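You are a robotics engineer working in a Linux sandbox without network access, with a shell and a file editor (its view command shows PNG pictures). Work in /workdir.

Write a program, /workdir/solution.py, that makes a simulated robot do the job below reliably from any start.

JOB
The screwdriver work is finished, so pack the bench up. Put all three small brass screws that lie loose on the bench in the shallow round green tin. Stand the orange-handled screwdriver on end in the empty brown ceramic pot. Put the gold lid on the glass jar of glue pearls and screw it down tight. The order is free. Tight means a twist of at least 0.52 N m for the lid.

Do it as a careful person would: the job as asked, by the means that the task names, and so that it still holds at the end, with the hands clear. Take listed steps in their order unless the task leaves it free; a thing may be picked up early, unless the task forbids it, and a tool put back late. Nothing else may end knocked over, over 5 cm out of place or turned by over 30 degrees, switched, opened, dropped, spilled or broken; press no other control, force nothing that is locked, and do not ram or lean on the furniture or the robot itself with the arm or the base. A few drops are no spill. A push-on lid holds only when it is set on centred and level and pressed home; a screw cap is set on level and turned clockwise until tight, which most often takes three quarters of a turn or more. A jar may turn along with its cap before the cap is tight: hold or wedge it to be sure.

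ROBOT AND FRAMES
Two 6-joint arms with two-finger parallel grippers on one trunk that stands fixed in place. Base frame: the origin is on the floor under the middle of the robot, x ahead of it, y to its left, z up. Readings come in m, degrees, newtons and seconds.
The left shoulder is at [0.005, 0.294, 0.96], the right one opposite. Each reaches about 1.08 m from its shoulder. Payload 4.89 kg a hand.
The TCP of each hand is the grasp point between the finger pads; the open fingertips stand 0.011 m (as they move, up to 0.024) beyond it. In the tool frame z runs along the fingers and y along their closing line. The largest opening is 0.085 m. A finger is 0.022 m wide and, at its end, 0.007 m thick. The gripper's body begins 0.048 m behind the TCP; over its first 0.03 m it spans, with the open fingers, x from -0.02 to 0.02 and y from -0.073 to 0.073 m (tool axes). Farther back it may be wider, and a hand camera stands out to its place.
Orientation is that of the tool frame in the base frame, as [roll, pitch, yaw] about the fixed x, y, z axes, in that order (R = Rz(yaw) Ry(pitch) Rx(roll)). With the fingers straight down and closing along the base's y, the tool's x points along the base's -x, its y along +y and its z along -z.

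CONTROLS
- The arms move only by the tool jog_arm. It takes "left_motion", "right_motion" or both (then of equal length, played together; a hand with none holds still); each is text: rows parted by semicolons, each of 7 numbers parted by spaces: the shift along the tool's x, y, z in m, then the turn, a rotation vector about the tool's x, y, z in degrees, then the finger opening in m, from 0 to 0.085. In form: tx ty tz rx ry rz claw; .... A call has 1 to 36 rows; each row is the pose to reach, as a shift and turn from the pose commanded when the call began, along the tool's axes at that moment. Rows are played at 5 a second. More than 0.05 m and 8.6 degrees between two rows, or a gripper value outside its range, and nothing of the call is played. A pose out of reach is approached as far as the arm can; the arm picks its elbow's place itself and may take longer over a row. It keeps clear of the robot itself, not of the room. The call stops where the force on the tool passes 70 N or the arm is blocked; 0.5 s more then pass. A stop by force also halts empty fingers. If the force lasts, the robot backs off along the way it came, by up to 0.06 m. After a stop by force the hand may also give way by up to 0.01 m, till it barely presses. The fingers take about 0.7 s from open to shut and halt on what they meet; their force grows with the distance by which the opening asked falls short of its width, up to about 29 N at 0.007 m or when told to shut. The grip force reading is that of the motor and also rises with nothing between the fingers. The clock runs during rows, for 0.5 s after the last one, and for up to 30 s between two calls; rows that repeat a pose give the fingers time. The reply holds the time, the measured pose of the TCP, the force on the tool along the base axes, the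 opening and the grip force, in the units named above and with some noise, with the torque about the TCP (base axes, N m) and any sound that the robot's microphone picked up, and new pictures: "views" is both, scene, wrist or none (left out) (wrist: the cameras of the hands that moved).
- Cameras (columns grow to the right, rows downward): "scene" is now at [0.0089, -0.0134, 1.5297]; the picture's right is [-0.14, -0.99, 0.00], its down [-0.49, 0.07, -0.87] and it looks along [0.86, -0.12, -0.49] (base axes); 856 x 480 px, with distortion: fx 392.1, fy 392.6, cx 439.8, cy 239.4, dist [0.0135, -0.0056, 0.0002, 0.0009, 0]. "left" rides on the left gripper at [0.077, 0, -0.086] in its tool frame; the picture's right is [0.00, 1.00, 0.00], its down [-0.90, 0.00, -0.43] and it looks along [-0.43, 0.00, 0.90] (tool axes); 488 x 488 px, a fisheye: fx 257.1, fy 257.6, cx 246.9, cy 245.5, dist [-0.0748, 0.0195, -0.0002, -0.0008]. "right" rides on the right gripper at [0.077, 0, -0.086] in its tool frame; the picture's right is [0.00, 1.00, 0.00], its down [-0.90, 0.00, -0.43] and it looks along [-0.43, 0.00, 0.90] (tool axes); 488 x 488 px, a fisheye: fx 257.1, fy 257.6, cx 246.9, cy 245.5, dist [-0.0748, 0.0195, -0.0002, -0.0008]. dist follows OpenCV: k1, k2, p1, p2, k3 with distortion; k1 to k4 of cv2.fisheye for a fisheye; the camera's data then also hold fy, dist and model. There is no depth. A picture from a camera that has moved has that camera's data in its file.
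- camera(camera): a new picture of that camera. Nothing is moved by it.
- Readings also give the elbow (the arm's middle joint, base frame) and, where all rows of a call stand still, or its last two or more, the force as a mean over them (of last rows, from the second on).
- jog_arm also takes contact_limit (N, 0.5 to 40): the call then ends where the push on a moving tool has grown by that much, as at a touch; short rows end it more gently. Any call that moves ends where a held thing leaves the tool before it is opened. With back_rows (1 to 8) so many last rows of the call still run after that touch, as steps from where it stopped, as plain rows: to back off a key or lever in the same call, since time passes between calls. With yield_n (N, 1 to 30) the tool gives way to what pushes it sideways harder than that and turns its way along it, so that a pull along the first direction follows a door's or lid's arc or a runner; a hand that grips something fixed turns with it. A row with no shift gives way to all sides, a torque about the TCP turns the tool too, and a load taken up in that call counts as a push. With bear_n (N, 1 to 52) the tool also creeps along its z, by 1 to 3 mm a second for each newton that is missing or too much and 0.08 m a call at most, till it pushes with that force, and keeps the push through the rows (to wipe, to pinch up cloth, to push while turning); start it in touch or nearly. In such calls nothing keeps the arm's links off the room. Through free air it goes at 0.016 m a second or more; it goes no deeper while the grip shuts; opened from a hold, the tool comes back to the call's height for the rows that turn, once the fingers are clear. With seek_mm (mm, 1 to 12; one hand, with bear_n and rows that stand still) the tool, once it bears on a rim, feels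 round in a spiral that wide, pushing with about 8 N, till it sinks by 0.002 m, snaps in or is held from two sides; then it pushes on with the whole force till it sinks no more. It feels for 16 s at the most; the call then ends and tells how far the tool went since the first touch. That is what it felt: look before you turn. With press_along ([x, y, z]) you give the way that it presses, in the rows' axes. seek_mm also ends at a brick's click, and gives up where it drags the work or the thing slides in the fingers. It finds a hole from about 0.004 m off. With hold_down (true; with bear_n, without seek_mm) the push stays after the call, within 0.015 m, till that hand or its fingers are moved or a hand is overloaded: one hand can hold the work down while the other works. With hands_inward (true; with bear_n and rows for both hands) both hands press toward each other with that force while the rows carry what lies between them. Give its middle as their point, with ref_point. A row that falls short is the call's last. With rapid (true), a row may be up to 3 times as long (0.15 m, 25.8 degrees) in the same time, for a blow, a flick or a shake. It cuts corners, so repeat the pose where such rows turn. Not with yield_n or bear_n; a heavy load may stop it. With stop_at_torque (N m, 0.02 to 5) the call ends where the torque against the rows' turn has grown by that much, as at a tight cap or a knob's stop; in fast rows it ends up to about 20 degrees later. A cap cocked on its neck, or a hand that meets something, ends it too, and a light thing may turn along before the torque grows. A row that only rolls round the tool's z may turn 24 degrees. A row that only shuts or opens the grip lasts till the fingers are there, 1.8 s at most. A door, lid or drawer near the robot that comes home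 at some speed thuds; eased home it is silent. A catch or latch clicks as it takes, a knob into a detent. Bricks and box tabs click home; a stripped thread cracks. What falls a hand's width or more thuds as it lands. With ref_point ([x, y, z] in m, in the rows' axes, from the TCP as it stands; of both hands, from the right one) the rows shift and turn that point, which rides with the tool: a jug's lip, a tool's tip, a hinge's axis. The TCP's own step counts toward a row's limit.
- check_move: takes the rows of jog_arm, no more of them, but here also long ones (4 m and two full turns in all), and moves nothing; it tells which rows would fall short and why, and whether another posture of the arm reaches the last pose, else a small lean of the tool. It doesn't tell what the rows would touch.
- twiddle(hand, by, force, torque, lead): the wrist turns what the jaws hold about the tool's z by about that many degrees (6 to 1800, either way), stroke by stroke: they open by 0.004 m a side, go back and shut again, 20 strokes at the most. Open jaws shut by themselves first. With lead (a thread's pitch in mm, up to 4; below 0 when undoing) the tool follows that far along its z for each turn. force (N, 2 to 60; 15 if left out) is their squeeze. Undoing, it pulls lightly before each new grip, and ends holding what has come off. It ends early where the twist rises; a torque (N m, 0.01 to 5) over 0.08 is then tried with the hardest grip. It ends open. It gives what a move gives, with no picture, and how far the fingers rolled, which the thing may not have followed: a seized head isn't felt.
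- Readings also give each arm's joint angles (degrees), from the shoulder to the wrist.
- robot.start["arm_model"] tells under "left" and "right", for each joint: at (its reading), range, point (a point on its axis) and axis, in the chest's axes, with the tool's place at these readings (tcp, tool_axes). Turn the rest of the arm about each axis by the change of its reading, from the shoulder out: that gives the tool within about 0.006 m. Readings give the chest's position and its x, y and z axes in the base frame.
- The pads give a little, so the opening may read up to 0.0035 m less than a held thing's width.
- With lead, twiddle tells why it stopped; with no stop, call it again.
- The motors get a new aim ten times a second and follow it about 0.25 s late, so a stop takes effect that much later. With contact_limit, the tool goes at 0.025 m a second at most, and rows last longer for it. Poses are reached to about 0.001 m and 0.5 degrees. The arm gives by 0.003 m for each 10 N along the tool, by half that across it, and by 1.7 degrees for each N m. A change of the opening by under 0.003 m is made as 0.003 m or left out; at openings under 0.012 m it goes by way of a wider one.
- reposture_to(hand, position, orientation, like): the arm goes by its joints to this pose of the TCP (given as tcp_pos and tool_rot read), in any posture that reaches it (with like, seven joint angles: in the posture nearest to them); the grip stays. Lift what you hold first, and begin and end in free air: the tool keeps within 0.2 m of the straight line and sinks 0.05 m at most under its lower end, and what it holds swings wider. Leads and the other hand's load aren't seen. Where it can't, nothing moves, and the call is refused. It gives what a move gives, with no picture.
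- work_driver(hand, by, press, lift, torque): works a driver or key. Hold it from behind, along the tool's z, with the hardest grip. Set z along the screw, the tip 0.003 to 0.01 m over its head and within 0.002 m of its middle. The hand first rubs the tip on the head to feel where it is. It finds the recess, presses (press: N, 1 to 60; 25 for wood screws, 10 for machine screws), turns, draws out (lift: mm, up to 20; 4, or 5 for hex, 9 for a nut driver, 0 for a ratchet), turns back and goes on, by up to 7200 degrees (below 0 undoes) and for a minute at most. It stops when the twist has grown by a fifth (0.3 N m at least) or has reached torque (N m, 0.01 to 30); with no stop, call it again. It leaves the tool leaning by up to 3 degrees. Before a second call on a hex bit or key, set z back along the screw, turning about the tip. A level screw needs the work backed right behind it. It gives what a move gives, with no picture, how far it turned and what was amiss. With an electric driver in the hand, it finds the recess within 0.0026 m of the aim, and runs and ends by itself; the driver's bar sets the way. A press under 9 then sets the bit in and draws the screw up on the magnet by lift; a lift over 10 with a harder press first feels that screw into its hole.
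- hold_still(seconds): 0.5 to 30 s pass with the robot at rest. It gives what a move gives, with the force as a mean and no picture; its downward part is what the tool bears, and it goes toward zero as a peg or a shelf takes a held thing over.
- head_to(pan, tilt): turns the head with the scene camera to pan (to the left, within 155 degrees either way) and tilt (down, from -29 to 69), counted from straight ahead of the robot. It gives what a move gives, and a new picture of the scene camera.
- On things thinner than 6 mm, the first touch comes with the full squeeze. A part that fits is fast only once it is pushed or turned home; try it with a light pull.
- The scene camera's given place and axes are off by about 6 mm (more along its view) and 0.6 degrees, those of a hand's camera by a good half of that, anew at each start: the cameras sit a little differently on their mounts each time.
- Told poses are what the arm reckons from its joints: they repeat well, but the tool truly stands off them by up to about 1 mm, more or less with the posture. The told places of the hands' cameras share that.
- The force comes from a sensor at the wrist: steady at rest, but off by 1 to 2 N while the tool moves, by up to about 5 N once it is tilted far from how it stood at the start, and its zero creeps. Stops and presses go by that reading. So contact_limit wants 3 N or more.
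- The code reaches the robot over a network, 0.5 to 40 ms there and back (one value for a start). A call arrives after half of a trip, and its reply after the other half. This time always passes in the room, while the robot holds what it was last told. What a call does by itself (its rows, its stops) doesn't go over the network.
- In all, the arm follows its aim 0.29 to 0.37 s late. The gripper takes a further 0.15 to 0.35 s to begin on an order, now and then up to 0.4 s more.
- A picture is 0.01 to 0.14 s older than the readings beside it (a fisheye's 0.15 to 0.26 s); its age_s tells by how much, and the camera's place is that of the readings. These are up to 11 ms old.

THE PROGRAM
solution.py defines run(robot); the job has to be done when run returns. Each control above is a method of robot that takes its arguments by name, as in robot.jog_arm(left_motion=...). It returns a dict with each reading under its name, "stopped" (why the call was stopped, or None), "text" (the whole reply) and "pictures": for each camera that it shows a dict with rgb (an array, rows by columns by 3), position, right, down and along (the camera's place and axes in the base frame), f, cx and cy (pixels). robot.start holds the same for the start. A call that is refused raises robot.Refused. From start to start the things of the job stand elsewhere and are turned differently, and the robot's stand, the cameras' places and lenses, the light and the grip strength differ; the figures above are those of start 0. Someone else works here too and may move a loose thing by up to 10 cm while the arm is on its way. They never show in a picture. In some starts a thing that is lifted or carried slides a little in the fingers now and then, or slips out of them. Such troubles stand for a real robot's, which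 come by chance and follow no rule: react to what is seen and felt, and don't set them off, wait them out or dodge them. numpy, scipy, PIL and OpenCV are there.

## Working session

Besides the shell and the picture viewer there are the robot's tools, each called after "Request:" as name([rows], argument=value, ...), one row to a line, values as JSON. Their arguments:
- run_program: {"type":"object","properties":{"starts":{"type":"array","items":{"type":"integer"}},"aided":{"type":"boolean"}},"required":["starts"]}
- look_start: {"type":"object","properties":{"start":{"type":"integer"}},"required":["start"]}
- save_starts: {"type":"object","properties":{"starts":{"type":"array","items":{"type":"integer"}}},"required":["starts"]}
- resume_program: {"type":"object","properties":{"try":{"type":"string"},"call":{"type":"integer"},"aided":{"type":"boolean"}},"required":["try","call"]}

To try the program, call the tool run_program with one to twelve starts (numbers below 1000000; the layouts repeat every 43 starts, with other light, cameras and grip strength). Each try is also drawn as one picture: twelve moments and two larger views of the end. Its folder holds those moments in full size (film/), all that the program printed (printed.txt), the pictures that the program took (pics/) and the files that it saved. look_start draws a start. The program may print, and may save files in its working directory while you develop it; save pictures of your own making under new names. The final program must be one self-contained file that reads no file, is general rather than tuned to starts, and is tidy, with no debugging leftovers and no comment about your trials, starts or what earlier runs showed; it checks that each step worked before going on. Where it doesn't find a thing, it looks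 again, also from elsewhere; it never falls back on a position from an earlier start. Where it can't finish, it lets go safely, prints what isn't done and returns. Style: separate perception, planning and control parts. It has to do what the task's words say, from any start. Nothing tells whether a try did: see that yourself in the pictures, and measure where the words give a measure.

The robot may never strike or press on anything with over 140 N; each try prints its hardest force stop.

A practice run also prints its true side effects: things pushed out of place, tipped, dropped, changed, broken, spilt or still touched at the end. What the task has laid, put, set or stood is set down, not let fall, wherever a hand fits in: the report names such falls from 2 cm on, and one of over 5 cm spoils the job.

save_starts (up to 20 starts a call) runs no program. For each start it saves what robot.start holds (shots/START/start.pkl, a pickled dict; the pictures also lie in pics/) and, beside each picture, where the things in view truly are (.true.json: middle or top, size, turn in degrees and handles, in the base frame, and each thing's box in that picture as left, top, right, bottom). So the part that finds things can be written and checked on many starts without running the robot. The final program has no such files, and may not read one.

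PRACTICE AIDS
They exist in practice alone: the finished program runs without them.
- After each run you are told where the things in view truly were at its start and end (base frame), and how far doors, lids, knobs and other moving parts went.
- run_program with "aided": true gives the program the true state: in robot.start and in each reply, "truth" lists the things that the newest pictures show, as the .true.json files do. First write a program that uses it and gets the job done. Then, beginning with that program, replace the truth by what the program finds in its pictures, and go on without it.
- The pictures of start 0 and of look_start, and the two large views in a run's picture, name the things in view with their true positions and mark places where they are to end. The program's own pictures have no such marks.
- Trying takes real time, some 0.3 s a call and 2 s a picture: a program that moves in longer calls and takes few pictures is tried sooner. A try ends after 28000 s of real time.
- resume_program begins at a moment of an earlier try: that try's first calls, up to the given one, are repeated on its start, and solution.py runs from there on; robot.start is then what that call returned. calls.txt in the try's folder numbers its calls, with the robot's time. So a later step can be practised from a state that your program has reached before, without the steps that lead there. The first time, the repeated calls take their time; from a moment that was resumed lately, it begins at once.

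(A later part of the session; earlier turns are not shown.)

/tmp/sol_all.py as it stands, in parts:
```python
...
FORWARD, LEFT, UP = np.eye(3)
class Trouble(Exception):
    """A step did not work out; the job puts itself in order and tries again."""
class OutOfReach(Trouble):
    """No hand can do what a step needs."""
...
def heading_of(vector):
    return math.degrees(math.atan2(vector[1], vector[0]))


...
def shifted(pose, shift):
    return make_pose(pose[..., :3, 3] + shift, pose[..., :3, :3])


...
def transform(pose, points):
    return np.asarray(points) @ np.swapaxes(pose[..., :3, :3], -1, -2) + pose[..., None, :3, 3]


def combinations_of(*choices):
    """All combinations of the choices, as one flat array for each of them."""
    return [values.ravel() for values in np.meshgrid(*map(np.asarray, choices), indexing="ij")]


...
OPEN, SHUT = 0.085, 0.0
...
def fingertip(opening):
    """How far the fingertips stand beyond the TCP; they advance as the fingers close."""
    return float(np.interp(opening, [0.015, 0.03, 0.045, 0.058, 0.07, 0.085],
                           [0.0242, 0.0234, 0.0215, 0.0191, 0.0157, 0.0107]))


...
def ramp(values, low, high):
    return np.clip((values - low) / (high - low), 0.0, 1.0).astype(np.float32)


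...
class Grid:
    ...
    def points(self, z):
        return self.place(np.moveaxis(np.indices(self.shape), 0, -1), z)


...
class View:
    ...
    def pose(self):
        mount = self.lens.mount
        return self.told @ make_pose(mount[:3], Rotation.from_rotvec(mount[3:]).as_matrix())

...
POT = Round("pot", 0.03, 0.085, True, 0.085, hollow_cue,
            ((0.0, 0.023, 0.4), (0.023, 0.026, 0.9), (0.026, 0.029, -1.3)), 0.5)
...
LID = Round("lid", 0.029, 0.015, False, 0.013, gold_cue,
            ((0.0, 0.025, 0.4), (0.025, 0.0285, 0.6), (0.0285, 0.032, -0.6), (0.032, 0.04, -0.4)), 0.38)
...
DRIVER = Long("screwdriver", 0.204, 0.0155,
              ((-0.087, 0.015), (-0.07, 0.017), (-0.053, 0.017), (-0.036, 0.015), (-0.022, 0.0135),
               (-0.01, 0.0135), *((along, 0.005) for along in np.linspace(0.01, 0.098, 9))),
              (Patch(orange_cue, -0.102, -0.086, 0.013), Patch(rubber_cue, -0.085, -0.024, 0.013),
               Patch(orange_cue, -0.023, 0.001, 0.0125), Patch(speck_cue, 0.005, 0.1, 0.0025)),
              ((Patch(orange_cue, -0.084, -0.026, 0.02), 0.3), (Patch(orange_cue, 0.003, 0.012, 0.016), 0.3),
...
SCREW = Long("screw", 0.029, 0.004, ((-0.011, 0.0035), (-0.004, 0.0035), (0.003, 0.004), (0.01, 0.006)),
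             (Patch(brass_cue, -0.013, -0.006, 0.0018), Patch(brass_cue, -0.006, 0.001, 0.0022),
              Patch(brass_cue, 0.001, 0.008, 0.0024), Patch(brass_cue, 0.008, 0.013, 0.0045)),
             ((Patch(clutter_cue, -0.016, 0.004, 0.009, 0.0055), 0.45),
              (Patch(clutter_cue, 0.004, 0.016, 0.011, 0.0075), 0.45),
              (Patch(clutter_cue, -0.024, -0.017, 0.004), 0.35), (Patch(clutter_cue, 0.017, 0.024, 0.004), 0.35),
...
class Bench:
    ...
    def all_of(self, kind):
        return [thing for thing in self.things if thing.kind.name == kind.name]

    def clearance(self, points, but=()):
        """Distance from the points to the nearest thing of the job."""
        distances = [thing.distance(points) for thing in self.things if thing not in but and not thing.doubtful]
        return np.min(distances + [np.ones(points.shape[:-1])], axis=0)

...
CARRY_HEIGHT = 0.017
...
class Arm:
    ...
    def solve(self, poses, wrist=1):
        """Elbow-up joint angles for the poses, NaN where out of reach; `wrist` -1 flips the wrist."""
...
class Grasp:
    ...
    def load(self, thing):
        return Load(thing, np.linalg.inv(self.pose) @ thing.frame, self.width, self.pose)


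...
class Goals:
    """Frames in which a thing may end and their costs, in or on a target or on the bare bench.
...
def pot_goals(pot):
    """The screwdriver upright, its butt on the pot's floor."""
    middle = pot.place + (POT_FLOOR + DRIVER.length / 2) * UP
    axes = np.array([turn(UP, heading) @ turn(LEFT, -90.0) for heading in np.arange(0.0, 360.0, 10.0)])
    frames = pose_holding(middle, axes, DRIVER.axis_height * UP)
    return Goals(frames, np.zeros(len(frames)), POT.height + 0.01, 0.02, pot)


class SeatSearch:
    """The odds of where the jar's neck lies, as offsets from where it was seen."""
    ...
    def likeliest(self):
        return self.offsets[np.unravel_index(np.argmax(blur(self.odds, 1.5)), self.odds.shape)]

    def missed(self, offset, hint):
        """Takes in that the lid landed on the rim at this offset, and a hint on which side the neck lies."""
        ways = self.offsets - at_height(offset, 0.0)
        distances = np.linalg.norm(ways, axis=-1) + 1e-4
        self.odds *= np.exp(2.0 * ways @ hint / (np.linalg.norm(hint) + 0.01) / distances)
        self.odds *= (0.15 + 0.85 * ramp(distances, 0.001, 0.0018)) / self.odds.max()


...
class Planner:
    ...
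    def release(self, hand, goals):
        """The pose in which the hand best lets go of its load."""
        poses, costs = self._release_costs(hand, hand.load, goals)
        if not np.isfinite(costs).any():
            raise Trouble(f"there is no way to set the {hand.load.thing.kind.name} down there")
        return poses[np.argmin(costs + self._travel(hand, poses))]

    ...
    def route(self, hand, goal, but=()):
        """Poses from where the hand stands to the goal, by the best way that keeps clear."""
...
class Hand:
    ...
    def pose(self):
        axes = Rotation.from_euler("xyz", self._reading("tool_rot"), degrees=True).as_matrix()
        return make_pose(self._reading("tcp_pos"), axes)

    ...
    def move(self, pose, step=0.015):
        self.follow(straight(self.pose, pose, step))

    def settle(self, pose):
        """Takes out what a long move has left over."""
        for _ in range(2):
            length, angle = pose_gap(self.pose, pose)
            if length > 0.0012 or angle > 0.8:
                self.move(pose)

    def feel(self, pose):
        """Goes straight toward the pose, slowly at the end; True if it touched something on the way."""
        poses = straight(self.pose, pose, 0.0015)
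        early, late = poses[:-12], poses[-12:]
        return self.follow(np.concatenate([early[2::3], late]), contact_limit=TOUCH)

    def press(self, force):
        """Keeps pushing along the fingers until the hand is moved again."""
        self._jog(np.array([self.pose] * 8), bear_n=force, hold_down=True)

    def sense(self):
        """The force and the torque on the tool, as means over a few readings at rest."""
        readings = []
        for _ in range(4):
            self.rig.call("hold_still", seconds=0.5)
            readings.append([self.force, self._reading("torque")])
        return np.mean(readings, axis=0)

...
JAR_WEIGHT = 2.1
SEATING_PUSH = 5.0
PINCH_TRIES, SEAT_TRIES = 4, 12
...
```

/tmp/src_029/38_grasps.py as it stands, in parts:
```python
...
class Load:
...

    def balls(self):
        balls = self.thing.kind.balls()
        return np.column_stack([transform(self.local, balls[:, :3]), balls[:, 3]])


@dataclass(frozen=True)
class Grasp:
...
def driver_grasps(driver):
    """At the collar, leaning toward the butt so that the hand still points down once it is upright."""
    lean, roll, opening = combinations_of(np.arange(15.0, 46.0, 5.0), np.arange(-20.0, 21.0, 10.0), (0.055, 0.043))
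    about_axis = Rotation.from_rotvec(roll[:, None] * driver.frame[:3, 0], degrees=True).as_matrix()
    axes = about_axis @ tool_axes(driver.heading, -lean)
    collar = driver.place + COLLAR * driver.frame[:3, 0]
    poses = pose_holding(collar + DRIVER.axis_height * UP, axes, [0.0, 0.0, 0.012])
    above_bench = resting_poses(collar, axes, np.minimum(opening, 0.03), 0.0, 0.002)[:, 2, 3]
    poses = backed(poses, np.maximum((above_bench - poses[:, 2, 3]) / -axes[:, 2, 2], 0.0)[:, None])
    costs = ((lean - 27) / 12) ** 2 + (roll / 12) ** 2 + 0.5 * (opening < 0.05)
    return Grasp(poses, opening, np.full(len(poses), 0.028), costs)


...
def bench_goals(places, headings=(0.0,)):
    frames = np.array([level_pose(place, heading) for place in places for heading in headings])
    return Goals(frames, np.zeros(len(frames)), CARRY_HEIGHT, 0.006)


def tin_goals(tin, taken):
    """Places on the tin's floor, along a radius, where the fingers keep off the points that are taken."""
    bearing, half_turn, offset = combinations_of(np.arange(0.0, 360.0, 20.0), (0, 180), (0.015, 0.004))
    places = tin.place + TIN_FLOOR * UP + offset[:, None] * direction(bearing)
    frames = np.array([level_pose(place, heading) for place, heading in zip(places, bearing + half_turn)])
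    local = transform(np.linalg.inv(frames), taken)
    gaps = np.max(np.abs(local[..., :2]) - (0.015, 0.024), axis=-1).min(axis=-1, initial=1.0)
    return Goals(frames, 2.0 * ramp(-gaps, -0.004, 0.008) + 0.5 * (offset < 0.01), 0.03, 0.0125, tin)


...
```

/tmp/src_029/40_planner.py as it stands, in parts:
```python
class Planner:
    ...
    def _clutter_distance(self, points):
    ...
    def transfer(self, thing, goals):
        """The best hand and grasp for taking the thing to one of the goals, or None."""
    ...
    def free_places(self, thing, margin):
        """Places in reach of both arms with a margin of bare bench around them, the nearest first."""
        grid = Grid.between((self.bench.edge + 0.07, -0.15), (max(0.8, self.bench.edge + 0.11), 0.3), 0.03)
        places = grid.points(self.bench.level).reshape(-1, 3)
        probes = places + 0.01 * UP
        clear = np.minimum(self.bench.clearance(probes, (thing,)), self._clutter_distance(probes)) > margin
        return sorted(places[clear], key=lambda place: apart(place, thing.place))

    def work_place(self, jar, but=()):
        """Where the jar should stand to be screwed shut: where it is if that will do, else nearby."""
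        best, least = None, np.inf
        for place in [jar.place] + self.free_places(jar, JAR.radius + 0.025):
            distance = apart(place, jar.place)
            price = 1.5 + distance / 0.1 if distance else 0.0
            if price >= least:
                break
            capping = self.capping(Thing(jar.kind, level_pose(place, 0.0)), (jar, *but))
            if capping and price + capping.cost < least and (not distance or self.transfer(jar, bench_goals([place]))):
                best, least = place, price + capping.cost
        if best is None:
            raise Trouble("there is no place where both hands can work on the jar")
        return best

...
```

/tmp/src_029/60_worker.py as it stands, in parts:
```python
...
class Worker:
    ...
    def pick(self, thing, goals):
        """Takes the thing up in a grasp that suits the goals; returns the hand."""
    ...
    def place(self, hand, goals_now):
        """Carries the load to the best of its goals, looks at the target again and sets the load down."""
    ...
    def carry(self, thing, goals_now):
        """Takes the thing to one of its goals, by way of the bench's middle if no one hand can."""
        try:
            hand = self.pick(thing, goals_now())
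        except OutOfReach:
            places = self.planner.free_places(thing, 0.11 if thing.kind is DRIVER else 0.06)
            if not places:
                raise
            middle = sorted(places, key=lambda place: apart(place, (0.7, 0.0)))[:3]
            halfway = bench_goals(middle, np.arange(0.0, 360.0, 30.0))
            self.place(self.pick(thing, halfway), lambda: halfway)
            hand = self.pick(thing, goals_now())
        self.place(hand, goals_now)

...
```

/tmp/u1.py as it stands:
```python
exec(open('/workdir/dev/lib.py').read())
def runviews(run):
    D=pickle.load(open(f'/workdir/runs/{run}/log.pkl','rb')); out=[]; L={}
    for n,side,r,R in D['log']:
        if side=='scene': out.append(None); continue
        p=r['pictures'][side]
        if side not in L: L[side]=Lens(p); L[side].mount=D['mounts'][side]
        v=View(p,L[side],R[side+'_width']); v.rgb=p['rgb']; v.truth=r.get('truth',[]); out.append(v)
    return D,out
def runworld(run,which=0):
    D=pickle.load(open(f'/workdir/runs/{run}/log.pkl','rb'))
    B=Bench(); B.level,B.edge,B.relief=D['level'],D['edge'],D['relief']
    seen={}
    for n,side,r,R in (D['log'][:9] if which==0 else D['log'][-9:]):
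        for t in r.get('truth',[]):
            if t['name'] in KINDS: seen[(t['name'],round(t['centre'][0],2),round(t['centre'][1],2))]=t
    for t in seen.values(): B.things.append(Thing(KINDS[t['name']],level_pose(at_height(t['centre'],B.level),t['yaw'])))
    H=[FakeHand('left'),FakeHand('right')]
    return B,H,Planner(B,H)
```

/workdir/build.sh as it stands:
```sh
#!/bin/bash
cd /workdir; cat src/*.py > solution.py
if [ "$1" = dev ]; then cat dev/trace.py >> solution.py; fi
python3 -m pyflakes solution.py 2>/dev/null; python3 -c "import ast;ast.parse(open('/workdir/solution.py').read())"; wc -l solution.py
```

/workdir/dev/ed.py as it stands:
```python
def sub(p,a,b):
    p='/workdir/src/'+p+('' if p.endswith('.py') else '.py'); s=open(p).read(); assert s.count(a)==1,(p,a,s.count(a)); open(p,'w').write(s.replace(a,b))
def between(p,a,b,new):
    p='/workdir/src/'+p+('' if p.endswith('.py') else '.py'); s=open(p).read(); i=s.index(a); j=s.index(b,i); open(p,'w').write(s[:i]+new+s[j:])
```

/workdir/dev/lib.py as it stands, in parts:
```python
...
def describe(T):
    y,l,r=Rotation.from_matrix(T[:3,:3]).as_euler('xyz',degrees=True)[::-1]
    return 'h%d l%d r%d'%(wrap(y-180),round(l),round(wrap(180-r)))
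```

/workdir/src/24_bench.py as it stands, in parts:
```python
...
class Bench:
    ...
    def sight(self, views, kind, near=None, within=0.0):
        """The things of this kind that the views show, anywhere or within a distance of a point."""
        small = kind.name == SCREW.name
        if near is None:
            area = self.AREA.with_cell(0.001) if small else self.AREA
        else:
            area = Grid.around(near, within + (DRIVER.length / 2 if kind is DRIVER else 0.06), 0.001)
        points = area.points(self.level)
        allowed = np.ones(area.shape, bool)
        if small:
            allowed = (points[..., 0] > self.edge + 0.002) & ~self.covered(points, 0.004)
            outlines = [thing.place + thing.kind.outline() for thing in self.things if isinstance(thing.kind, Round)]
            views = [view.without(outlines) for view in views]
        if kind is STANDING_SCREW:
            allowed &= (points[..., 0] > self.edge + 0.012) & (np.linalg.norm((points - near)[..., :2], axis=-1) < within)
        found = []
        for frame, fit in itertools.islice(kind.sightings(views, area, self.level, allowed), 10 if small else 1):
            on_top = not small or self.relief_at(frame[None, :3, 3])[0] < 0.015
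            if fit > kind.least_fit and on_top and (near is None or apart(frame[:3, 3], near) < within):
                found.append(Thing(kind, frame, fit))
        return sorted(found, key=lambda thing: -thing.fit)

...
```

```bash
cd /workdir && cat dev/tr.sh; dev/tr.sh 029_start22 82 93 200; dev/tr.sh 029_start15 170 182 200; dev/tr.sh 029_start23 98 109 200
```

```text
#!/bin/bash
# tr.sh run first_call last_call
awk -v a=$2 -v b=$3 '{ if (match($0,/^    [0-9]+ /)) n=$1+0; if (n>=a && n<=b) print }' /workdir/runs/$1/trace.txt | grep -v ' cpu [0-9]*$' | sed 's/stopped in row/STOP/; s/the force on the tool changed.*/touch/; s/; the commanded.*//' | cut -c1-${4:-170}
    82 camera left pic 20
  -> jar (0.8367 0.3425 h0) fit 0.59 err (1 -4) z0.054 yaw+30 tilt0
  -> left (0.8367 0.3425 0.0852 h-80 l0 r0) o0.085 cost 0.0
    83 242s l jog 4  (0.8363 0.3425 0.1455 h-80 l0 r0) w0.0853 [0.1, 0.3, 0.2] g0 Tz -0.01 
    84 247s l jog 22 c (0.8366 0.3426 0.0853 h-80 l0 r0) w0.0853 [-0.1, 0.2, 0.9] g0 Tz 0.01 
    85 250s l jog 3  (0.8365 0.3426 0.0854 h-80 l0 r0) w0.0668 [-0.7, 0.1, 0.3] g31 Tz 0.01 
    86 251s l jog 4  (0.8366 0.3426 0.1027 h-80 l0 r0) w0.0584 [-0.2, -0.1, 0.6] g5 Tz -0.01 STOP 4 (left hand): the held thing left the tool
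    87 252s l jog 27 c (0.8366 0.3426 0.1027 h-80 l0 r0) w0.0580 [0.3, -0.1, 0.9] g31 Tz -0.01 STOP 2 (left hand): touch
    88 254s l jog 3  (0.8366 0.3427 0.1028 h-80 l0 r0) w0.0836 [-0.2, 0.3, -0.1] g0 Tz 0.0 
    89 256s l jog 9  (0.8366 0.3429 0.1625 h-80 l0 r0) w0.0836 [0.4, 0.0, 0.0] g0 Tz -0.01 
!! pick the jar slipped in the fingers 
!! seal_jar the jar slipped in the fingers 
    90 259s l jog 11  (0.7663 0.3817 0.1843 h-30 l0 r0) w0.0836 [0.4, -0.4, 0.7] g0 Tz -0.01 
    91 camera left pic 21
    92 263s l jog 15  (0.8534 0.2470 0.1840 h-110 l0 r0) w0.0836 [-0.4, 0.2, 0.7] g0 Tz 0.0 
    93 camera left pic 22
    170 413s r jog 13  (0.6462 0.0760 0.0663 h-170 l-80 r0) w0.0851 [1.7, 0.7, -1.8] g0 Tz -0.04 
    171 418s l jog 22  (0.4160 0.6150 0.3192 h0 l0 r0) w0.0700 [0.1, -0.4, 0.1] g0 Tz 0.0 
    172 423s r jog 22  (0.5393 -0.4514 0.3520 h159 l-80 r-1) w0.0851 [1.2, 1.3, -2.3] g0 Tz -0.19 
    173 427s r rep 1 hpol (0.4164 -0.6160 0.3190 h0 l0 r0) w0.0851 [-0.2, 0.1, -0.3] g0 Tz 0.0 
  -> left (0.7386 0.0909 0.0848 h-80 l0 r0) o0.085 cost 0.3
    174 433s l jog 22  (0.7409 0.0908 0.1466 h-80 l0 r0) w0.0851 [0.2, -0.6, 0.4] g0 Tz 0.0 
    175 camera left pic 25
!! relocate the jar does not show where it was expected {'screw': [([0.792, -0.429, 0.942], 98), ([0.768, -0.439, 0.943], 62), ([0.773, -0.408, 0.944], 9)], 'tin': [([0.771, -0.422, 0.945], 0)], 'scre
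    176 435s l jog 6  (0.7253 0.0154 0.1788 h-100 l0 r0) w0.0851 [-0.2, 0.3, -0.2] g0 Tz 0.0 
    177 camera left pic 26
  -> jar (0.7385 0.0912 h0) fit 0.89 err (2 0) z0.054 yaw-82 tilt0
  -> left (0.7385 0.0912 0.0848 h-80 l0 r0) o0.085 cost 0.1
    178 438s l jog 6  (0.7383 0.0921 0.1449 h-80 l0 r0) w0.0851 [-0.2, -0.2, 0.3] g0 Tz 0.01 
    179 443s l jog 22 c (0.7384 0.0914 0.0849 h-80 l0 r0) w0.0851 [-0.1, -0.2, 0.3] g0 Tz 0.01 
    180 444s l jog 3  (0.7382 0.0913 0.0852 h-80 l0 r0) w0.0665 [0.0, -0.4, 2.8] g31 Tz 0.02 
    181 446s l jog 4  (0.7380 0.0908 0.1014 h-80 l0 r0) w0.0665 [0.0, -0.5, -2.3] g31 Tz 0.0 
    182 448s l jog 6  (0.7777 0.1216 0.1024 h-80 l0 r0) w0.0665 [-0.6, -0.5, -1.8] g30 Tz 0.0 
    98 313s r jog 23 c (0.6552 -0.2128 0.0236 h158 l0 r0) w0.0275 [-0.4, 0.2, 1.1] g0 Tz 0.02 STOP 22 (right hand): touch
    99 314s r jog 2  (0.6552 -0.2128 0.0236 h158 l0 r0) w0.0275 [-0.4, 0.2, 0.5] g0 Tz 0.01 
    100 315s r jog 3  (0.6552 -0.2127 0.0240 h158 l0 r0) w0.0219 [-0.3, 0.7, 1.3] g0 Tz 0.02 
    101 317s r jog 3  (0.6551 -0.2129 0.0242 h158 l0 r0) w0.0156 [-0.6, 0.1, 0.7] g0 Tz 0.01 
    102 319s r jog 3  (0.6552 -0.2127 0.0242 h158 l0 r0) w0.0104 [0.0, 0.8, 2.6] g35 Tz 0.01 
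    103 320s r jog 4  (0.6552 -0.2126 0.0402 h158 l0 r0) w0.0104 [-0.8, 0.0, -0.1] g34 Tz -0.01 
    104 323s r jog 14  (0.7350 -0.3157 0.0521 h134 l0 r0) w0.0000 [-0.7, 0.4, 0.3] g28 Tz 0.0 STOP 8 (right hand): the held thing left the tool
    105 325s r jog 3  (0.7352 -0.3160 0.0519 h134 l0 r0) w0.0219 [-0.4, 0.1, 0.1] g0 Tz -0.02 
    106 328s r jog 9  (0.7351 -0.3161 0.1117 h134 l0 r0) w0.0219 [-0.2, 0.3, -0.3] g0 Tz -0.01 
!! place the screw slipped in the fingers 
!! pack_screws the screw slipped in the fingers 
    107 333s r jog 24  (0.4168 -0.6156 0.3196 h0 l0 r0) w0.0219 [-0.1, 0.2, -0.5] g0 Tz 0.0 
    108 338s l jog 18  (0.7769 0.2812 0.1852 h-30 l0 r0) w0.0852 [0.3, -0.1, -0.3] g0 Tz -0.01 
    109 camera left pic 30
```

```bash
cd /workdir && cat > /tmp/e1.py <<'E'
exec(open('/workdir/dev/ed.py').read())
G='/workdir/src/38_grasps.py'; P='/workdir/src/40_planner.py'; W='/workdir/src/60_worker.py'
sub(G,'''    def balls(self):
        balls = self.thing.kind.balls()
        return np.column_stack([transform(self.local, balls[:, :3]), balls[:, 3]])
''','''    def balls(self):
        """Balls in the tool frame that cover the load, and a screw also if it swings round and hangs down."""
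        balls = self.thing.kind.balls()
        hanging = [[0.0, 0.0, fingertip(SHUT) + 0.008, 0.006]] * (self.thing.kind is SCREW)
        return np.vstack([np.column_stack([transform(self.local, balls[:, :3]), balls[:, 3]]), *hanging])
''')
sub(G,'''    """At the collar, leaning toward the butt so that the hand still points down once it is upright."""
    lean, roll, opening = combinations_of(np.arange(15.0, 46.0, 5.0), np.arange(-20.0, 21.0, 10.0), (0.055, 0.043))
''','''    """At the collar, best leaning toward the butt so that the hand still points down once it is upright."""
    lean, roll, opening = combinations_of((-30, -15, 0, *range(15, 46, 5)), range(-20, 21, 10), (0.055, 0.043))
''')
sub(G,'''    costs = ((lean - 27) / 12) ** 2 + (roll / 12) ** 2 + 0.5 * (opening < 0.05)
''','''    costs = np.minimum(((lean - 27) / 12) ** 2, 3.0 - lean / 30) + (roll / 12) ** 2 + 0.5 * (opening < 0.05)
''')
sub(G,"0.5 * (offset < 0.01), 0.03, 0.0125, tin)","0.5 * (offset < 0.01), 0.04, 0.022, tin)")
sub(P,'''    def work_place(self, jar, but=()):''','''    def halfway(self, thing, goals):
        """Goals on the bare bench, with room around them, from which a hand can take the thing on to its goals."""
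        spots = bench_goals(self.free_places(thing, 0.04), np.arange(0.0, 360.0, 45.0))
        balls = thing.kind.balls()
        centres = transform(spots.frames, balls[:, :3])
        gaps = np.minimum.reduce([self.bench.clearance(centres, (thing,)), self._clutter_distance(centres),
                                  centres[..., 0] - self.bench.edge]) - balls[:, 3]
        costs = (4.0 * ramp(-gaps.min(axis=1), -0.06, -0.02) + np.abs(spots.frames[:, 1, 3]) / 0.3
                 + np.linalg.norm(spots.frames[:, :3, 3] - thing.place, axis=1) / 0.3)
        best, actual = np.argsort(costs)[:16], thing.frame
        for number in best:
            thing.frame = spots.frames[number]
            onward = self.transfer(thing, goals)
            costs[number] += onward[1].cost if onward else np.inf
        thing.frame = actual
        return replace(spots, frames=spots.frames[best], costs=costs[best])

    def work_place(self, jar, but=()):''')
between(W,"            places = self.planner.free_places(thing, 0.11","            self.place(self.pick(thing, halfway)","            halfway = self.planner.halfway(thing, goals_now())\n")
E
cat dev/ed.py; python3 /tmp/e1.py; grep -n "def carry" -A14 src/60_worker.py
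```

```text
def sub(p,a,b):
    p='/workdir/src/'+p+('' if p.endswith('.py') else '.py'); s=open(p).read(); assert s.count(a)==1,(p,a,s.count(a)); open(p,'w').write(s.replace(a,b))
def between(p,a,b,new):
    p='/workdir/src/'+p+('' if p.endswith('.py') else '.py'); s=open(p).read(); i=s.index(a); j=s.index(b,i); open(p,'w').write(s[:i]+new+s[j:])
197:    def carry(self, thing, goals_now):
198-        """Takes the thing to one of its goals, by way of the bench's middle if no one hand can."""
199-        try:
200-            hand = self.pick(thing, goals_now())
201-        except OutOfReach:
202-            places = self.planner.free_places(thing, 0.11 if thing.kind is DRIVER else 0.06)
203-            if not places:
204-                raise
205-            middle = sorted(places, key=lambda place: apart(place, (0.7, 0.0)))[:3]
206-            halfway = bench_goals(middle, np.arange(0.0, 360.0, 30.0))
207-            self.place(self.pick(thing, halfway), lambda: halfway)
208-            hand = self.pick(thing, goals_now())
209-        self.place(hand, goals_now)
210-
211-    def take_hold(self, capping, jar):Traceback (most recent call last):
  File "/tmp/e1.py", line 3, in <module>
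    sub(G,'''    def balls(self):
    ~~~^^^^^^^^^^^^^^^^^^^^^^^^^^
            balls = self.thing.kind.balls()
            ^^^^^^^^^^^^^^^^^^^^^^^^^^^^^^^
    ...<5 lines>...
            return np.vstack([np.column_stack([transform(self.local, balls[:, :3]), balls[:, 3]]), *hanging])
            ^^^^^^^^^^^^^^^^^^^^^^^^^^^^^^^^^^^^^^^^^^^^^^^^^^^^^^^^^^^^^^^^^^^^^^^^^^^^^^^^^^^^^^^^^^^^^^^^^
    ''')
    ^^^^
  File "<string>", line 2, in sub
FileNotFoundError: [Errno 2] No such file or directory: '/workdir/src//workdir/src/38_grasps.py'
```

```bash
cd /workdir && sed -i "s|^G=.*|G='38_grasps'; P='40_planner'; W='60_worker'|" /tmp/e1.py && cat >> /tmp/e1.py <<'E'
sub(G,'''def bench_goals(places, headings=(0.0,)):
''','''def bench_goals(places, headings=(0.0,)):
    if not places:
        raise OutOfReach("there is no bare place on the bench")
''')
between(W,'''    @staticmethod
    def seat_lid''','''    def topple''','''    @staticmethod
    def seat_lid(hand, pose):
        """Feels the lid onto the neck, where it shows its seat by its depth and by taking up the jar's weight.

        While it lands on the rim instead, the torque tells on which side the neck lies.
        """
        search, unladen, deep_landings = SeatSearch(), None, 0
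        for _ in range(SEAT_TRIES):
            offset = search.likeliest()
            above = shifted(pose, offset + 0.015 * UP)
            hand.move(above)
            hand.settle(above)
            (*_, free_force), free_torque = hand.sense()
            unladen = free_force if unladen is None else unladen
            if not hand.feel(shifted(above, -0.028 * UP)):
                break
            hand.press(max(SEATING_PUSH + unladen, 1.0))
            toward_neck = np.cross(UP, hand.sense()[1] - free_torque)
            landed = hand.pose
            deep = landed[2, 3] - pose[2, 3] < 0.0035
            deep_landings += deep
            hand.move(shifted(landed, 0.006 * UP))
            weight = max(unladen, free_force) - hand.sense()[0][2]
            if weight > (0.45 if deep else 0.75) * JAR_WEIGHT or deep_landings == 3:
                if hand.feel(shifted(landed, -0.015 * UP)):
                    return
            if not deep:
                search.missed(offset, toward_neck)
        hand.move(shifted(pose, 0.015 * UP))
        raise Trouble("the lid does not find its seat on the jar")

''')
E
python3 /tmp/e1.py; cat > /tmp/d2.py <<'E'
exec(open('/tmp/u1.py').read())
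B,H,P=runworld('029_start26',1)
d=B.all_of(DRIVER)[0]; pot=B.all_of(POT)[0]
print([(t.kind.name,t.place.round(2)) for t in B.things])
B.things=[t for t in B.things if t.kind not in (SCREW,LID)]
t=time.time(); print(P.transfer(d,pot_goals(pot)),time.time()-t)
hw=P.halfway(d,pot_goals(pot)); print(time.time()-t)
for f,c in zip(hw.frames,hw.costs): print(f[:3,3].round(2),round(heading_of(f[:3,0])),round(c,2))
h,g=P.transfer(d,hw); print(h.side,describe(g.pose),g.cost)
h.joints=h.arm.solve(shifted(g.pose,0.017*UP)); h.load=g.load(d); h.width=0.028; h.opening=0
r=P.release(h,hw); print(r[:3,3].round(3),describe(r),heading_of((r@h.load.local)[:3,0]))
print(P.route(h,shifted(r,0.017*UP))[:,:3,3].round(3))
E
OMP_NUM_THREADS=1 python3 /tmp/d2.py
```

```text
[('screw', array([ 0.92, -0.41,  0.93])), ('tin', array([ 0.92, -0.4 ,  0.93])), ('screw', array([ 0.94, -0.39,  0.93])), ('screw', array([ 0.9 , -0.4 ,  0.93])), ('screwdriver', array([0.8 , 0.12, 0.93])), ('pot', array([ 0.86, -0.05,  0.93])), ('jar', array([0.9 , 0.35, 0.93])), ('lid', array([0.9 , 0.35, 0.93]))]
None 1.2005770206451416
2.1166393756866455
[0.78 0.12 0.93] 90 1.07
[0.78 0.12 0.93] -90 0.78
[0.78 0.09 0.93] -90 0.82
[0.81 0.15 0.93] 90 1.18
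[0.81 0.15 0.93] -90 0.89
[0.78 0.15 0.93] -90 0.91
[0.78 0.15 0.93] 90 1.2
[0.81 0.12 0.93] -90 1.36
[0.81 0.18 0.93] 90 1.36
[0.81 0.18 0.93] -90 1.08
[0.78 0.18 0.93] 90 1.38
[0.78 0.18 0.93] -90 1.09
[0.81 0.12 0.93] 90 1.42
[0.78 0.09 0.93] 90 1.52
[0.78 0.21 0.93] -90 1.28
[0.78 0.21 0.93] 90 1.56
left h-13 l0 r0 4.019794499026711
[0.782 0.127 0.962] h-90 l0 r0 -90.00000000000001
[[0.797 0.125 0.979]
 [0.796 0.125 0.979]
 [0.795 0.125 0.979]
 [0.794 0.125 0.979]
 [0.793 0.125 0.979]
 [0.792 0.125 0.979]
 [0.791 0.125 0.979]
 [0.791 0.126 0.979]
 [0.79  0.126 0.979]
 [0.789 0.126 0.979]
 [0.788 0.126 0.979]
 [0.787 0.126 0.979]
 [0.786 0.126 0.979]
 [0.785 0.127 0.979]
 [0.784 0.127 0.979]
 [0.783 0.127 0.979]
 [0.782 0.127 0.979]
 [0.782 0.127 0.979]]
```

```bash
cd /workdir && cat > /tmp/e2.py <<'E'
exec(open('/workdir/dev/ed.py').read())
sub('40_planner',"return replace(spots, frames=spots.frames[best], costs=costs[best])","return Goals(spots.frames[best], costs[best], CARRY_HEIGHT, CARRY_HEIGHT)")
sub('24_bench',"""            allowed &= (points[..., 0] > self.edge + 0.012) & (np.linalg.norm((points - near)[..., :2], axis=-1) < within)
""","""            allowed &= points[..., 0] > self.edge + 0.012
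            allowed &= np.linalg.norm((points - near)[..., :2], axis=-1) < within
""")
E
python3 /tmp/e2.py; awk 'length>120{print FILENAME": "FNR}' src/*.py; ./build.sh dev; cp -r src /tmp/src_030
```

```text
2116 solution.py
```

Request:
run_program(starts=[26,69,72,57,63,71,45,47,49,52,55,60], aided=true)

```text
start 26: the program ran to its end; ended at 842 s after 289 calls; force stops 0; side effects: none; picture: runs/030_start26/film.png
truly, at the start (base frame, m): green tin middle [0.887, -0.348, 0.945], turned -11.0 degrees; spare capstan middle [0.724, -0.29, 0.94], turned 36.0 degrees; cross screwdriver middle [0.804, 0.123, 0.95], turned -13.0 degrees; brush jar middle [0.865, -0.053, 0.977], turned -121.0 degrees; jar of glue pearls middle [0.894, 0.347, 0.989], turned -83.0 degrees
truly, at the end (base frame, m): green tin middle [0.883, -0.346, 0.945], turned -10.0 degrees; cross screwdriver middle [0.874, -0.066, 1.039], turned -52.0 degrees; brush jar middle [0.865, -0.053, 0.977], turned -121.0 degrees; jar of glue pearls middle [0.895, 0.343, 0.989], turned -89.0 degrees
truly, parts that move: glue pot switch turns from -14 (shut) to 14 (open) degrees: -14 at the start, -14 to -14 on the way, -14 at the end; kitchen scale tare button slides from 0 (shut) to 2 (open) mm: -0 at the start, -0 to -0 on the way, -0 at the end; jacket thermometer needle turns from 0 (shut) to 270 (open) degrees: 0 at the start, 0 to 0 on the way, 0 at the end
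Trouble: the screw does not show where it was expected.
Trouble: the jar slipped in the fingers.
Trouble: the jar was not found.
calls 289 time 841.5 cpu 180

start 69: the program ran to its end; ended at 562 s after 217 calls; force stops 0; side effects: none; picture: runs/030_start69/film.png
truly, at the start (base frame, m): spare capstan middle [0.756, -0.138, 0.94], turned 174.0 degrees; green tin middle [0.887, -0.348, 0.945], turned -11.0 degrees; spare capstan middle [0.84, -0.132, 0.94], turned 27.0 degrees; spare capstan middle [0.724, -0.29, 0.94], turned 36.0 degrees; cross screwdriver middle [0.804, 0.123, 0.95], turned -13.0 degrees; brush jar middle [0.865, -0.053, 0.977], turned -121.0 degrees; jar of glue pearls middle [0.894, 0.347, 0.989], turned -83.0 degrees
truly, at the end (base frame, m): green tin middle [0.887, -0.348, 0.945], turned -11.0 degrees; cross screwdriver middle [0.863, -0.039, 1.04], turned 96.0 degrees; brush jar middle [0.864, -0.049, 0.977], turned -120.0 degrees; jar of glue pearls middle [0.897, 0.349, 0.989], turned -82.0 degrees
truly, parts that move: kitchen scale tare button slides from 0 (shut) to 2 (open) mm: -0 at the start, -0 to -0 on the way, -0 at the end; glue pot switch turns from -14 (shut) to 14 (open) degrees: -14 at the start, -14 to -14 on the way, -14 at the end; jacket thermometer needle turns from 0 (shut) to 270 (open) degrees: 0 at the start, 0 to 0 on the way, 0 at the end
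calls 217 time 561.8 cpu 85

start 72: the program ran to its end; ended at 457 s after 182 calls; force stops 0; side effects: none; picture: runs/030_start72/film.png
truly, at the start (base frame, m): spare capstan middle [0.628, -0.302, 0.94], turned 15.0 degrees; green tin middle [0.765, -0.389, 0.945], turned -5.0 degrees; spare capstan middle [0.609, -0.221, 0.94], turned 44.0 degrees; spare capstan middle [0.647, -0.134, 0.94], turned -170.0 degrees; cross screwdriver middle [0.66, 0.06, 0.95], turned -90.0 degrees; brush jar middle [0.735, 0.022, 0.977], turned 32.0 degrees; jar of glue pearls middle [0.609, 0.229, 0.989], turned -83.0 degrees
truly, at the end (base frame, m): green tin middle [0.765, -0.389, 0.945], turned -5.0 degrees; spare capstan middle [0.747, -0.399, 0.942], turned 71.0 degrees; cross screwdriver middle [0.744, 0.009, 1.04], turned -44.0 degrees; brush jar middle [0.735, 0.022, 0.977], turned 32.0 degrees; jar of glue pearls middle [0.608, 0.229, 0.989], turned -84.0 degrees
truly, parts that move: kitchen scale tare button slides from 0 (shut) to 2 (open) mm: -0 at the start, -0 to -0 on the way, -0 at the end; glue pot switch turns from -14 (shut) to 14 (open) degrees: -14 at the start, -14 to -14 on the way, -14 at the end
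calls 182 time 457.2 cpu 62

start 57: the program ran to its end; ended at 539 s after 188 calls; force stops 0; side effects: none; picture: runs/030_start57/film.png
truly, at the start (base frame, m): green tin middle [0.754, -0.39, 0.945], turned 70.0 degrees; cross screwdriver middle [0.791, -0.086, 0.95], turned -8.0 degrees; brush jar middle [0.772, -0.252, 0.977], turned -92.0 degrees; jar of glue pearls middle [0.738, 0.067, 0.989], turned -137.0 degrees
truly, at the end (base frame, m): spare capstan middle [0.771, -0.388, 0.944], turned -174.0 degrees; green tin middle [0.754, -0.39, 0.945], turned 70.0 degrees; spare capstan middle [0.734, -0.389, 0.944], turned 2.0 degrees; spare capstan middle [0.754, -0.407, 0.944], turned 105.0 degrees; cross screwdriver middle [0.837, -0.299, 1.04], turned 124.0 degrees; brush jar middle [0.841, -0.303, 0.977], turned -91.0 degrees; jar of glue pearls middle [0.741, 0.065, 0.989], turned -138.0 degrees
truly, parts that move: kitchen scale tare button slides from 0 (shut) to 2 (open) mm: -0 at the start, -0 to -0 on the way, -0 at the end; glue pot switch turns from -14 (shut) to 14 (open) degrees: -14 at the start, -14 to -14 on the way, -14 at the end; jacket thermometer needle turns from 0 (shut) to 270 (open) degrees: 0 at the start, 0 to 0 on the way, 0 at the end
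Trouble: the pot has been moved.
calls 188 time 538.5 cpu 87

start 63: the program ran to its end; ended at 493 s after 198 calls; force stops 0; side effects: none; picture: runs/030_start63/film.png
truly, at the start (base frame, m): spare capstan middle [0.678, -0.267, 0.94], turned 132.0 degrees; green tin middle [0.756, -0.123, 0.945], turned 103.0 degrees; spare capstan middle [0.647, -0.051, 0.94], turned -151.0 degrees; spare capstan middle [0.597, 0.013, 0.94], turned 111.0 degrees; cross screwdriver middle [0.667, 0.154, 0.95], turned -103.0 degrees; brush jar middle [0.718, -0.001, 0.977], turned 168.0 degrees; jar of glue pearls middle [0.774, 0.185, 0.989], turned -5.0 degrees
truly, at the end (base frame, m): spare capstan middle [0.744, -0.136, 0.944], turned 42.0 degrees; green tin middle [0.756, -0.123, 0.945], turned 103.0 degrees; spare capstan middle [0.771, -0.117, 0.944], turned -157.0 degrees; spare capstan middle [0.75, -0.111, 0.944], turned 123.0 degrees; cross screwdriver middle [0.71, -0.002, 1.04], turned 158.0 degrees; brush jar middle [0.718, -0.001, 0.977], turned 168.0 degrees; jar of glue pearls middle [0.777, 0.183, 0.989], turned -7.0 degrees; green tape strip middle [0.628, -0.897, 0.99], turned -90.0 degrees
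truly, parts that move: kitchen scale tare button slides from 0 (shut) to 2 (open) mm: -0 at the start, -0 to -0 on the way, -0 at the end; glue pot switch turns from -14 (shut) to 14 (open) degrees: -14 at the start, -14 to -14 on the way, -14 at the end; jacket thermometer needle turns from 0 (shut) to 270 (open) degrees: 0 at the start, 0 to 0 on the way, 0 at the end
calls 198 time 492.9 cpu 71

start 71: the program ran to its end; ended at 517 s after 185 calls; force stops 0; side effects: none; picture: runs/030_start71/film.png
truly, at the start (base frame, m): green tin middle [0.698, -0.319, 0.945], turned 150.0 degrees; cross screwdriver middle [0.653, 0.192, 0.95], turned -85.0 degrees; brush jar middle [0.656, -0.136, 0.977], turned -94.0 degrees; jar of glue pearls middle [0.691, -0.005, 0.989], turned 108.0 degrees; lid middle [0.77, 0.25, 0.942], turned -90.0 degrees
truly, at the end (base frame, m): spare capstan middle [0.723, -0.34, 0.944], turned -124.0 degrees; green tin middle [0.698, -0.319, 0.945], turned 150.0 degrees; spare capstan middle [0.713, -0.323, 0.944], turned 157.0 degrees; spare capstan middle [0.677, -0.306, 0.941], turned -81.0 degrees; cross screwdriver middle [0.664, -0.135, 1.041], turned -21.0 degrees; brush jar middle [0.65, -0.132, 0.977], turned -93.0 degrees; jar of glue pearls middle [0.689, -0.006, 0.989], turned 107.0 degrees
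truly, parts that move: glue pot switch turns from -14 (shut) to 14 (open) degrees: -14 at the start, -14 to -14 on the way, -14 at the end; kitchen scale tare button slides from 0 (shut) to 2 (open) mm: -0 at the start, -0 to -0 on the way, -0 at the end; jacket thermometer needle turns from 0 (shut) to 270 (open) degrees: 0 at the start, 0 to 0 on the way, 0 at the end
calls 185 time 516.5 cpu 91

start 45: the program ran to its end; ended at 592 s after 225 calls; force stops 0; side effects: none; picture: runs/030_start45/film.png
truly, at the start (base frame, m): green tin middle [0.736, -0.439, 0.945], turned -71.0 degrees; cross screwdriver middle [0.747, -0.019, 0.95], turned 121.0 degrees; brush jar middle [0.858, -0.238, 0.977], turned 92.0 degrees; jar of glue pearls middle [0.86, 0.1, 0.989], turned -90.0 degrees
truly, at the end (base frame, m): green tin middle [0.732, -0.435, 0.945], turned -71.0 degrees; cross screwdriver middle [0.856, -0.223, 1.041], turned 99.0 degrees; brush jar middle [0.858, -0.237, 0.977], turned 92.0 degrees; jar of glue pearls middle [0.85, 0.105, 0.989], turned -95.0 degrees
truly, parts that move: glue pot switch turns from -14 (shut) to 14 (open) degrees: -14 at the start, -14 to -14 on the way, -14 at the end; jacket thermometer needle turns from 0 (shut) to 270 (open) degrees: 0 at the start, 0 to 0 on the way, 0 at the end; kitchen scale tare button slides from 0 (shut) to 2 (open) mm: -0 at the start, -0 to -0 on the way, -0 at the end
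Trouble: the jar slipped in the fingers.
calls 225 time 592.3 cpu 91

start 47: the program ran to its end; ended at 498 s after 188 calls; force stops 0; side effects: none; picture: runs/030_start47/film.png
truly, at the start (base frame, m): spare capstan middle [0.758, -0.368, 0.94], turned -39.0 degrees; green tin middle [0.855, -0.369, 0.945], turned -36.0 degrees; spare capstan middle [0.7, -0.094, 0.94], turned 156.0 degrees; spare capstan middle [0.897, -0.092, 0.94], turned 126.0 degrees; cross screwdriver middle [0.76, 0.01, 0.95], turned -90.0 degrees; brush jar middle [0.857, -0.023, 0.977], turned 156.0 degrees; jar of glue pearls middle [0.838, 0.078, 0.989], turned 5.0 degrees; lid middle [0.82, 0.2, 0.942], turned -90.0 degrees
truly, at the end (base frame, m): green tin middle [0.855, -0.369, 0.945], turned -36.0 degrees; cross screwdriver middle [0.858, -0.009, 1.041], turned 72.0 degrees; brush jar middle [0.857, -0.024, 0.977], turned 156.0 degrees; jar of glue pearls middle [0.84, 0.079, 0.989], turned 4.0 degrees
truly, parts that move: kitchen scale tare button slides from 0 (shut) to 2 (open) mm: -0 at the start, -0 to -0 on the way, -0 at the end; glue pot switch turns from -14 (shut) to 14 (open) degrees: -14 at the start, -14 to -14 on the way, -14 at the end; jacket thermometer needle turns from 0 (shut) to 270 (open) degrees: 0 at the start, 0 to 0 on the way, 0 at the end
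calls 188 time 497.8 cpu 60

start 49: the program ran to its end; ended at 462 s after 181 calls; force stops 0; side effects: none; picture: runs/030_start49/film.png
truly, at the start (base frame, m): spare capstan middle [0.771, -0.266, 0.94], turned -138.0 degrees; green tin middle [0.653, -0.46, 0.945], turned -72.0 degrees; spare capstan middle [0.644, -0.264, 0.94], turned -101.0 degrees; spare capstan middle [0.788, -0.064, 0.94], turned -7.0 degrees; cross screwdriver middle [0.609, 0.131, 0.95], turned 100.0 degrees; brush jar middle [0.771, -0.17, 0.977], turned -13.0 degrees; jar of glue pearls middle [0.677, -0.047, 0.989], turned -65.0 degrees; lid middle [0.72, 0.25, 0.942], turned -90.0 degrees
truly, at the end (base frame, m): spare capstan middle [0.65, -0.479, 0.944], turned 80.0 degrees; green tin middle [0.65, -0.459, 0.945], turned -71.0 degrees; spare capstan middle [0.655, -0.44, 0.943], turned -123.0 degrees; spare capstan middle [0.636, -0.459, 0.944], turned -4.0 degrees; cross screwdriver middle [0.768, -0.158, 1.041], turned 99.0 degrees; brush jar middle [0.771, -0.171, 0.977], turned -12.0 degrees; jar of glue pearls middle [0.674, -0.046, 0.989], turned -66.0 degrees
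truly, parts that move: glue pot switch turns from -14 (shut) to 14 (open) degrees: -14 at the start, -14 to -14 on the way, -14 at the end; kitchen scale tare button slides from 0 (shut) to 2 (open) mm: -0 at the start, -0 to -0 on the way, -0 at the end; jacket thermometer needle turns from 0 (shut) to 270 (open) degrees: 0 at the start, 0 to 0 on the way, 0 at the end
calls 181 time 461.5 cpu 62

start 52: the program ran to its end; ended at 731 s after 270 calls; force stops 0; side effects: none; picture: runs/030_start52/film.png
truly, at the start (base frame, m): spare capstan middle [0.767, -0.254, 0.94], turned -113.0 degrees; green tin middle [0.702, -0.348, 0.945], turned -114.0 degrees; spare capstan middle [0.643, -0.258, 0.94], turned 86.0 degrees; spare capstan middle [0.753, -0.058, 0.94], turned 102.0 degrees; cross screwdriver middle [0.71, 0.06, 0.95], turned -90.0 degrees; brush jar middle [0.798, 0.029, 0.977], turned -33.0 degrees; jar of glue pearls middle [0.777, 0.144, 0.989], turned -177.0 degrees
truly, at the end (base frame, m): spare capstan middle [0.712, -0.332, 0.944], turned -119.0 degrees; green tin middle [0.702, -0.348, 0.945], turned -114.0 degrees; spare capstan middle [0.691, -0.365, 0.944], turned 58.0 degrees; spare capstan middle [0.688, -0.341, 0.942], turned -33.0 degrees; cross screwdriver middle [0.801, -0.028, 1.04], turned 155.0 degrees; brush jar middle [0.808, -0.028, 0.977], turned -32.0 degrees; jar of glue pearls middle [0.777, 0.143, 0.989], turned -178.0 degrees
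truly, parts that move: kitchen scale tare button slides from 0 (shut) to 2 (open) mm: -0 at the start, -0 to -0 on the way, -0 at the end; glue pot switch turns from -14 (shut) to 14 (open) degrees: -14 at the start, -14 to -14 on the way, -14 at the end; jacket thermometer needle turns from 0 (shut) to 270 (open) degrees: 0 at the start, 0 to 0 on the way, 0 at the end
Trouble: the pot has been moved.
Trouble: the screw slipped in the fingers.
calls 270 time 731.3 cpu 135

start 55: the program ran to its end; ended at 525 s after 207 calls; force stops 0; side effects: none; picture: runs/030_start55/film.png
truly, at the start (base frame, m): green tin middle [0.742, -0.395, 0.945], turned -61.0 degrees; cross screwdriver middle [0.608, 0.093, 0.95], turned 78.0 degrees; brush jar middle [0.731, 0.057, 0.977], turned -12.0 degrees; jar of glue pearls middle [0.714, 0.149, 0.989], turned -83.0 degrees
truly, at the end (base frame, m): green tin middle [0.737, -0.396, 0.945], turned -59.0 degrees; cross screwdriver middle [0.726, 0.054, 1.04], turned -165.0 degrees; brush jar middle [0.731, 0.057, 0.977], turned -12.0 degrees; jar of glue pearls middle [0.717, 0.145, 0.989], turned -84.0 degrees
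truly, parts that move: kitchen scale tare button slides from 0 (shut) to 2 (open) mm: -0 at the start, -0 to -0 on the way, -0 at the end; glue pot switch turns from -14 (shut) to 14 (open) degrees: -14 at the start, -14 to -14 on the way, -14 at the end; jacket thermometer needle turns from 0 (shut) to 270 (open) degrees: 0 at the start, 0 to 0 on the way, 0 at the end
calls 207 time 524.9 cpu 68

start 60: the program ran to its end; ended at 481 s after 183 calls; force stops 0; side effects: none; picture: runs/030_start60/film.png
truly, at the start (base frame, m): green tin middle [0.859, -0.402, 0.945], turned -64.0 degrees; cross screwdriver middle [0.737, 0.003, 0.95], turned -67.0 degrees; brush jar middle [0.867, 0.005, 0.977], turned 126.0 degrees; jar of glue pearls middle [0.726, 0.336, 0.989], turned 37.0 degrees
truly, at the end (base frame, m): green tin middle [0.856, -0.401, 0.945], turned -64.0 degrees; cross screwdriver middle [0.86, 0.007, 1.04], turned 145.0 degrees; brush jar middle [0.867, 0.005, 0.977], turned 126.0 degrees; jar of glue pearls middle [0.727, 0.336, 0.989], turned 37.0 degrees
truly, parts that move: glue pot switch turns from -14 (shut) to 14 (open) degrees: -14 at the start, -14 to -14 on the way, -14 at the end; jacket thermometer needle turns from 0 (shut) to 270 (open) degrees: 0 at the start, 0 to 0 on the way, 0 at the end; kitchen scale tare button slides from 0 (shut) to 2 (open) mm: -0 at the start, -0 to -0 on the way, -0 at the end
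calls 183 time 480.9 cpu 64
```

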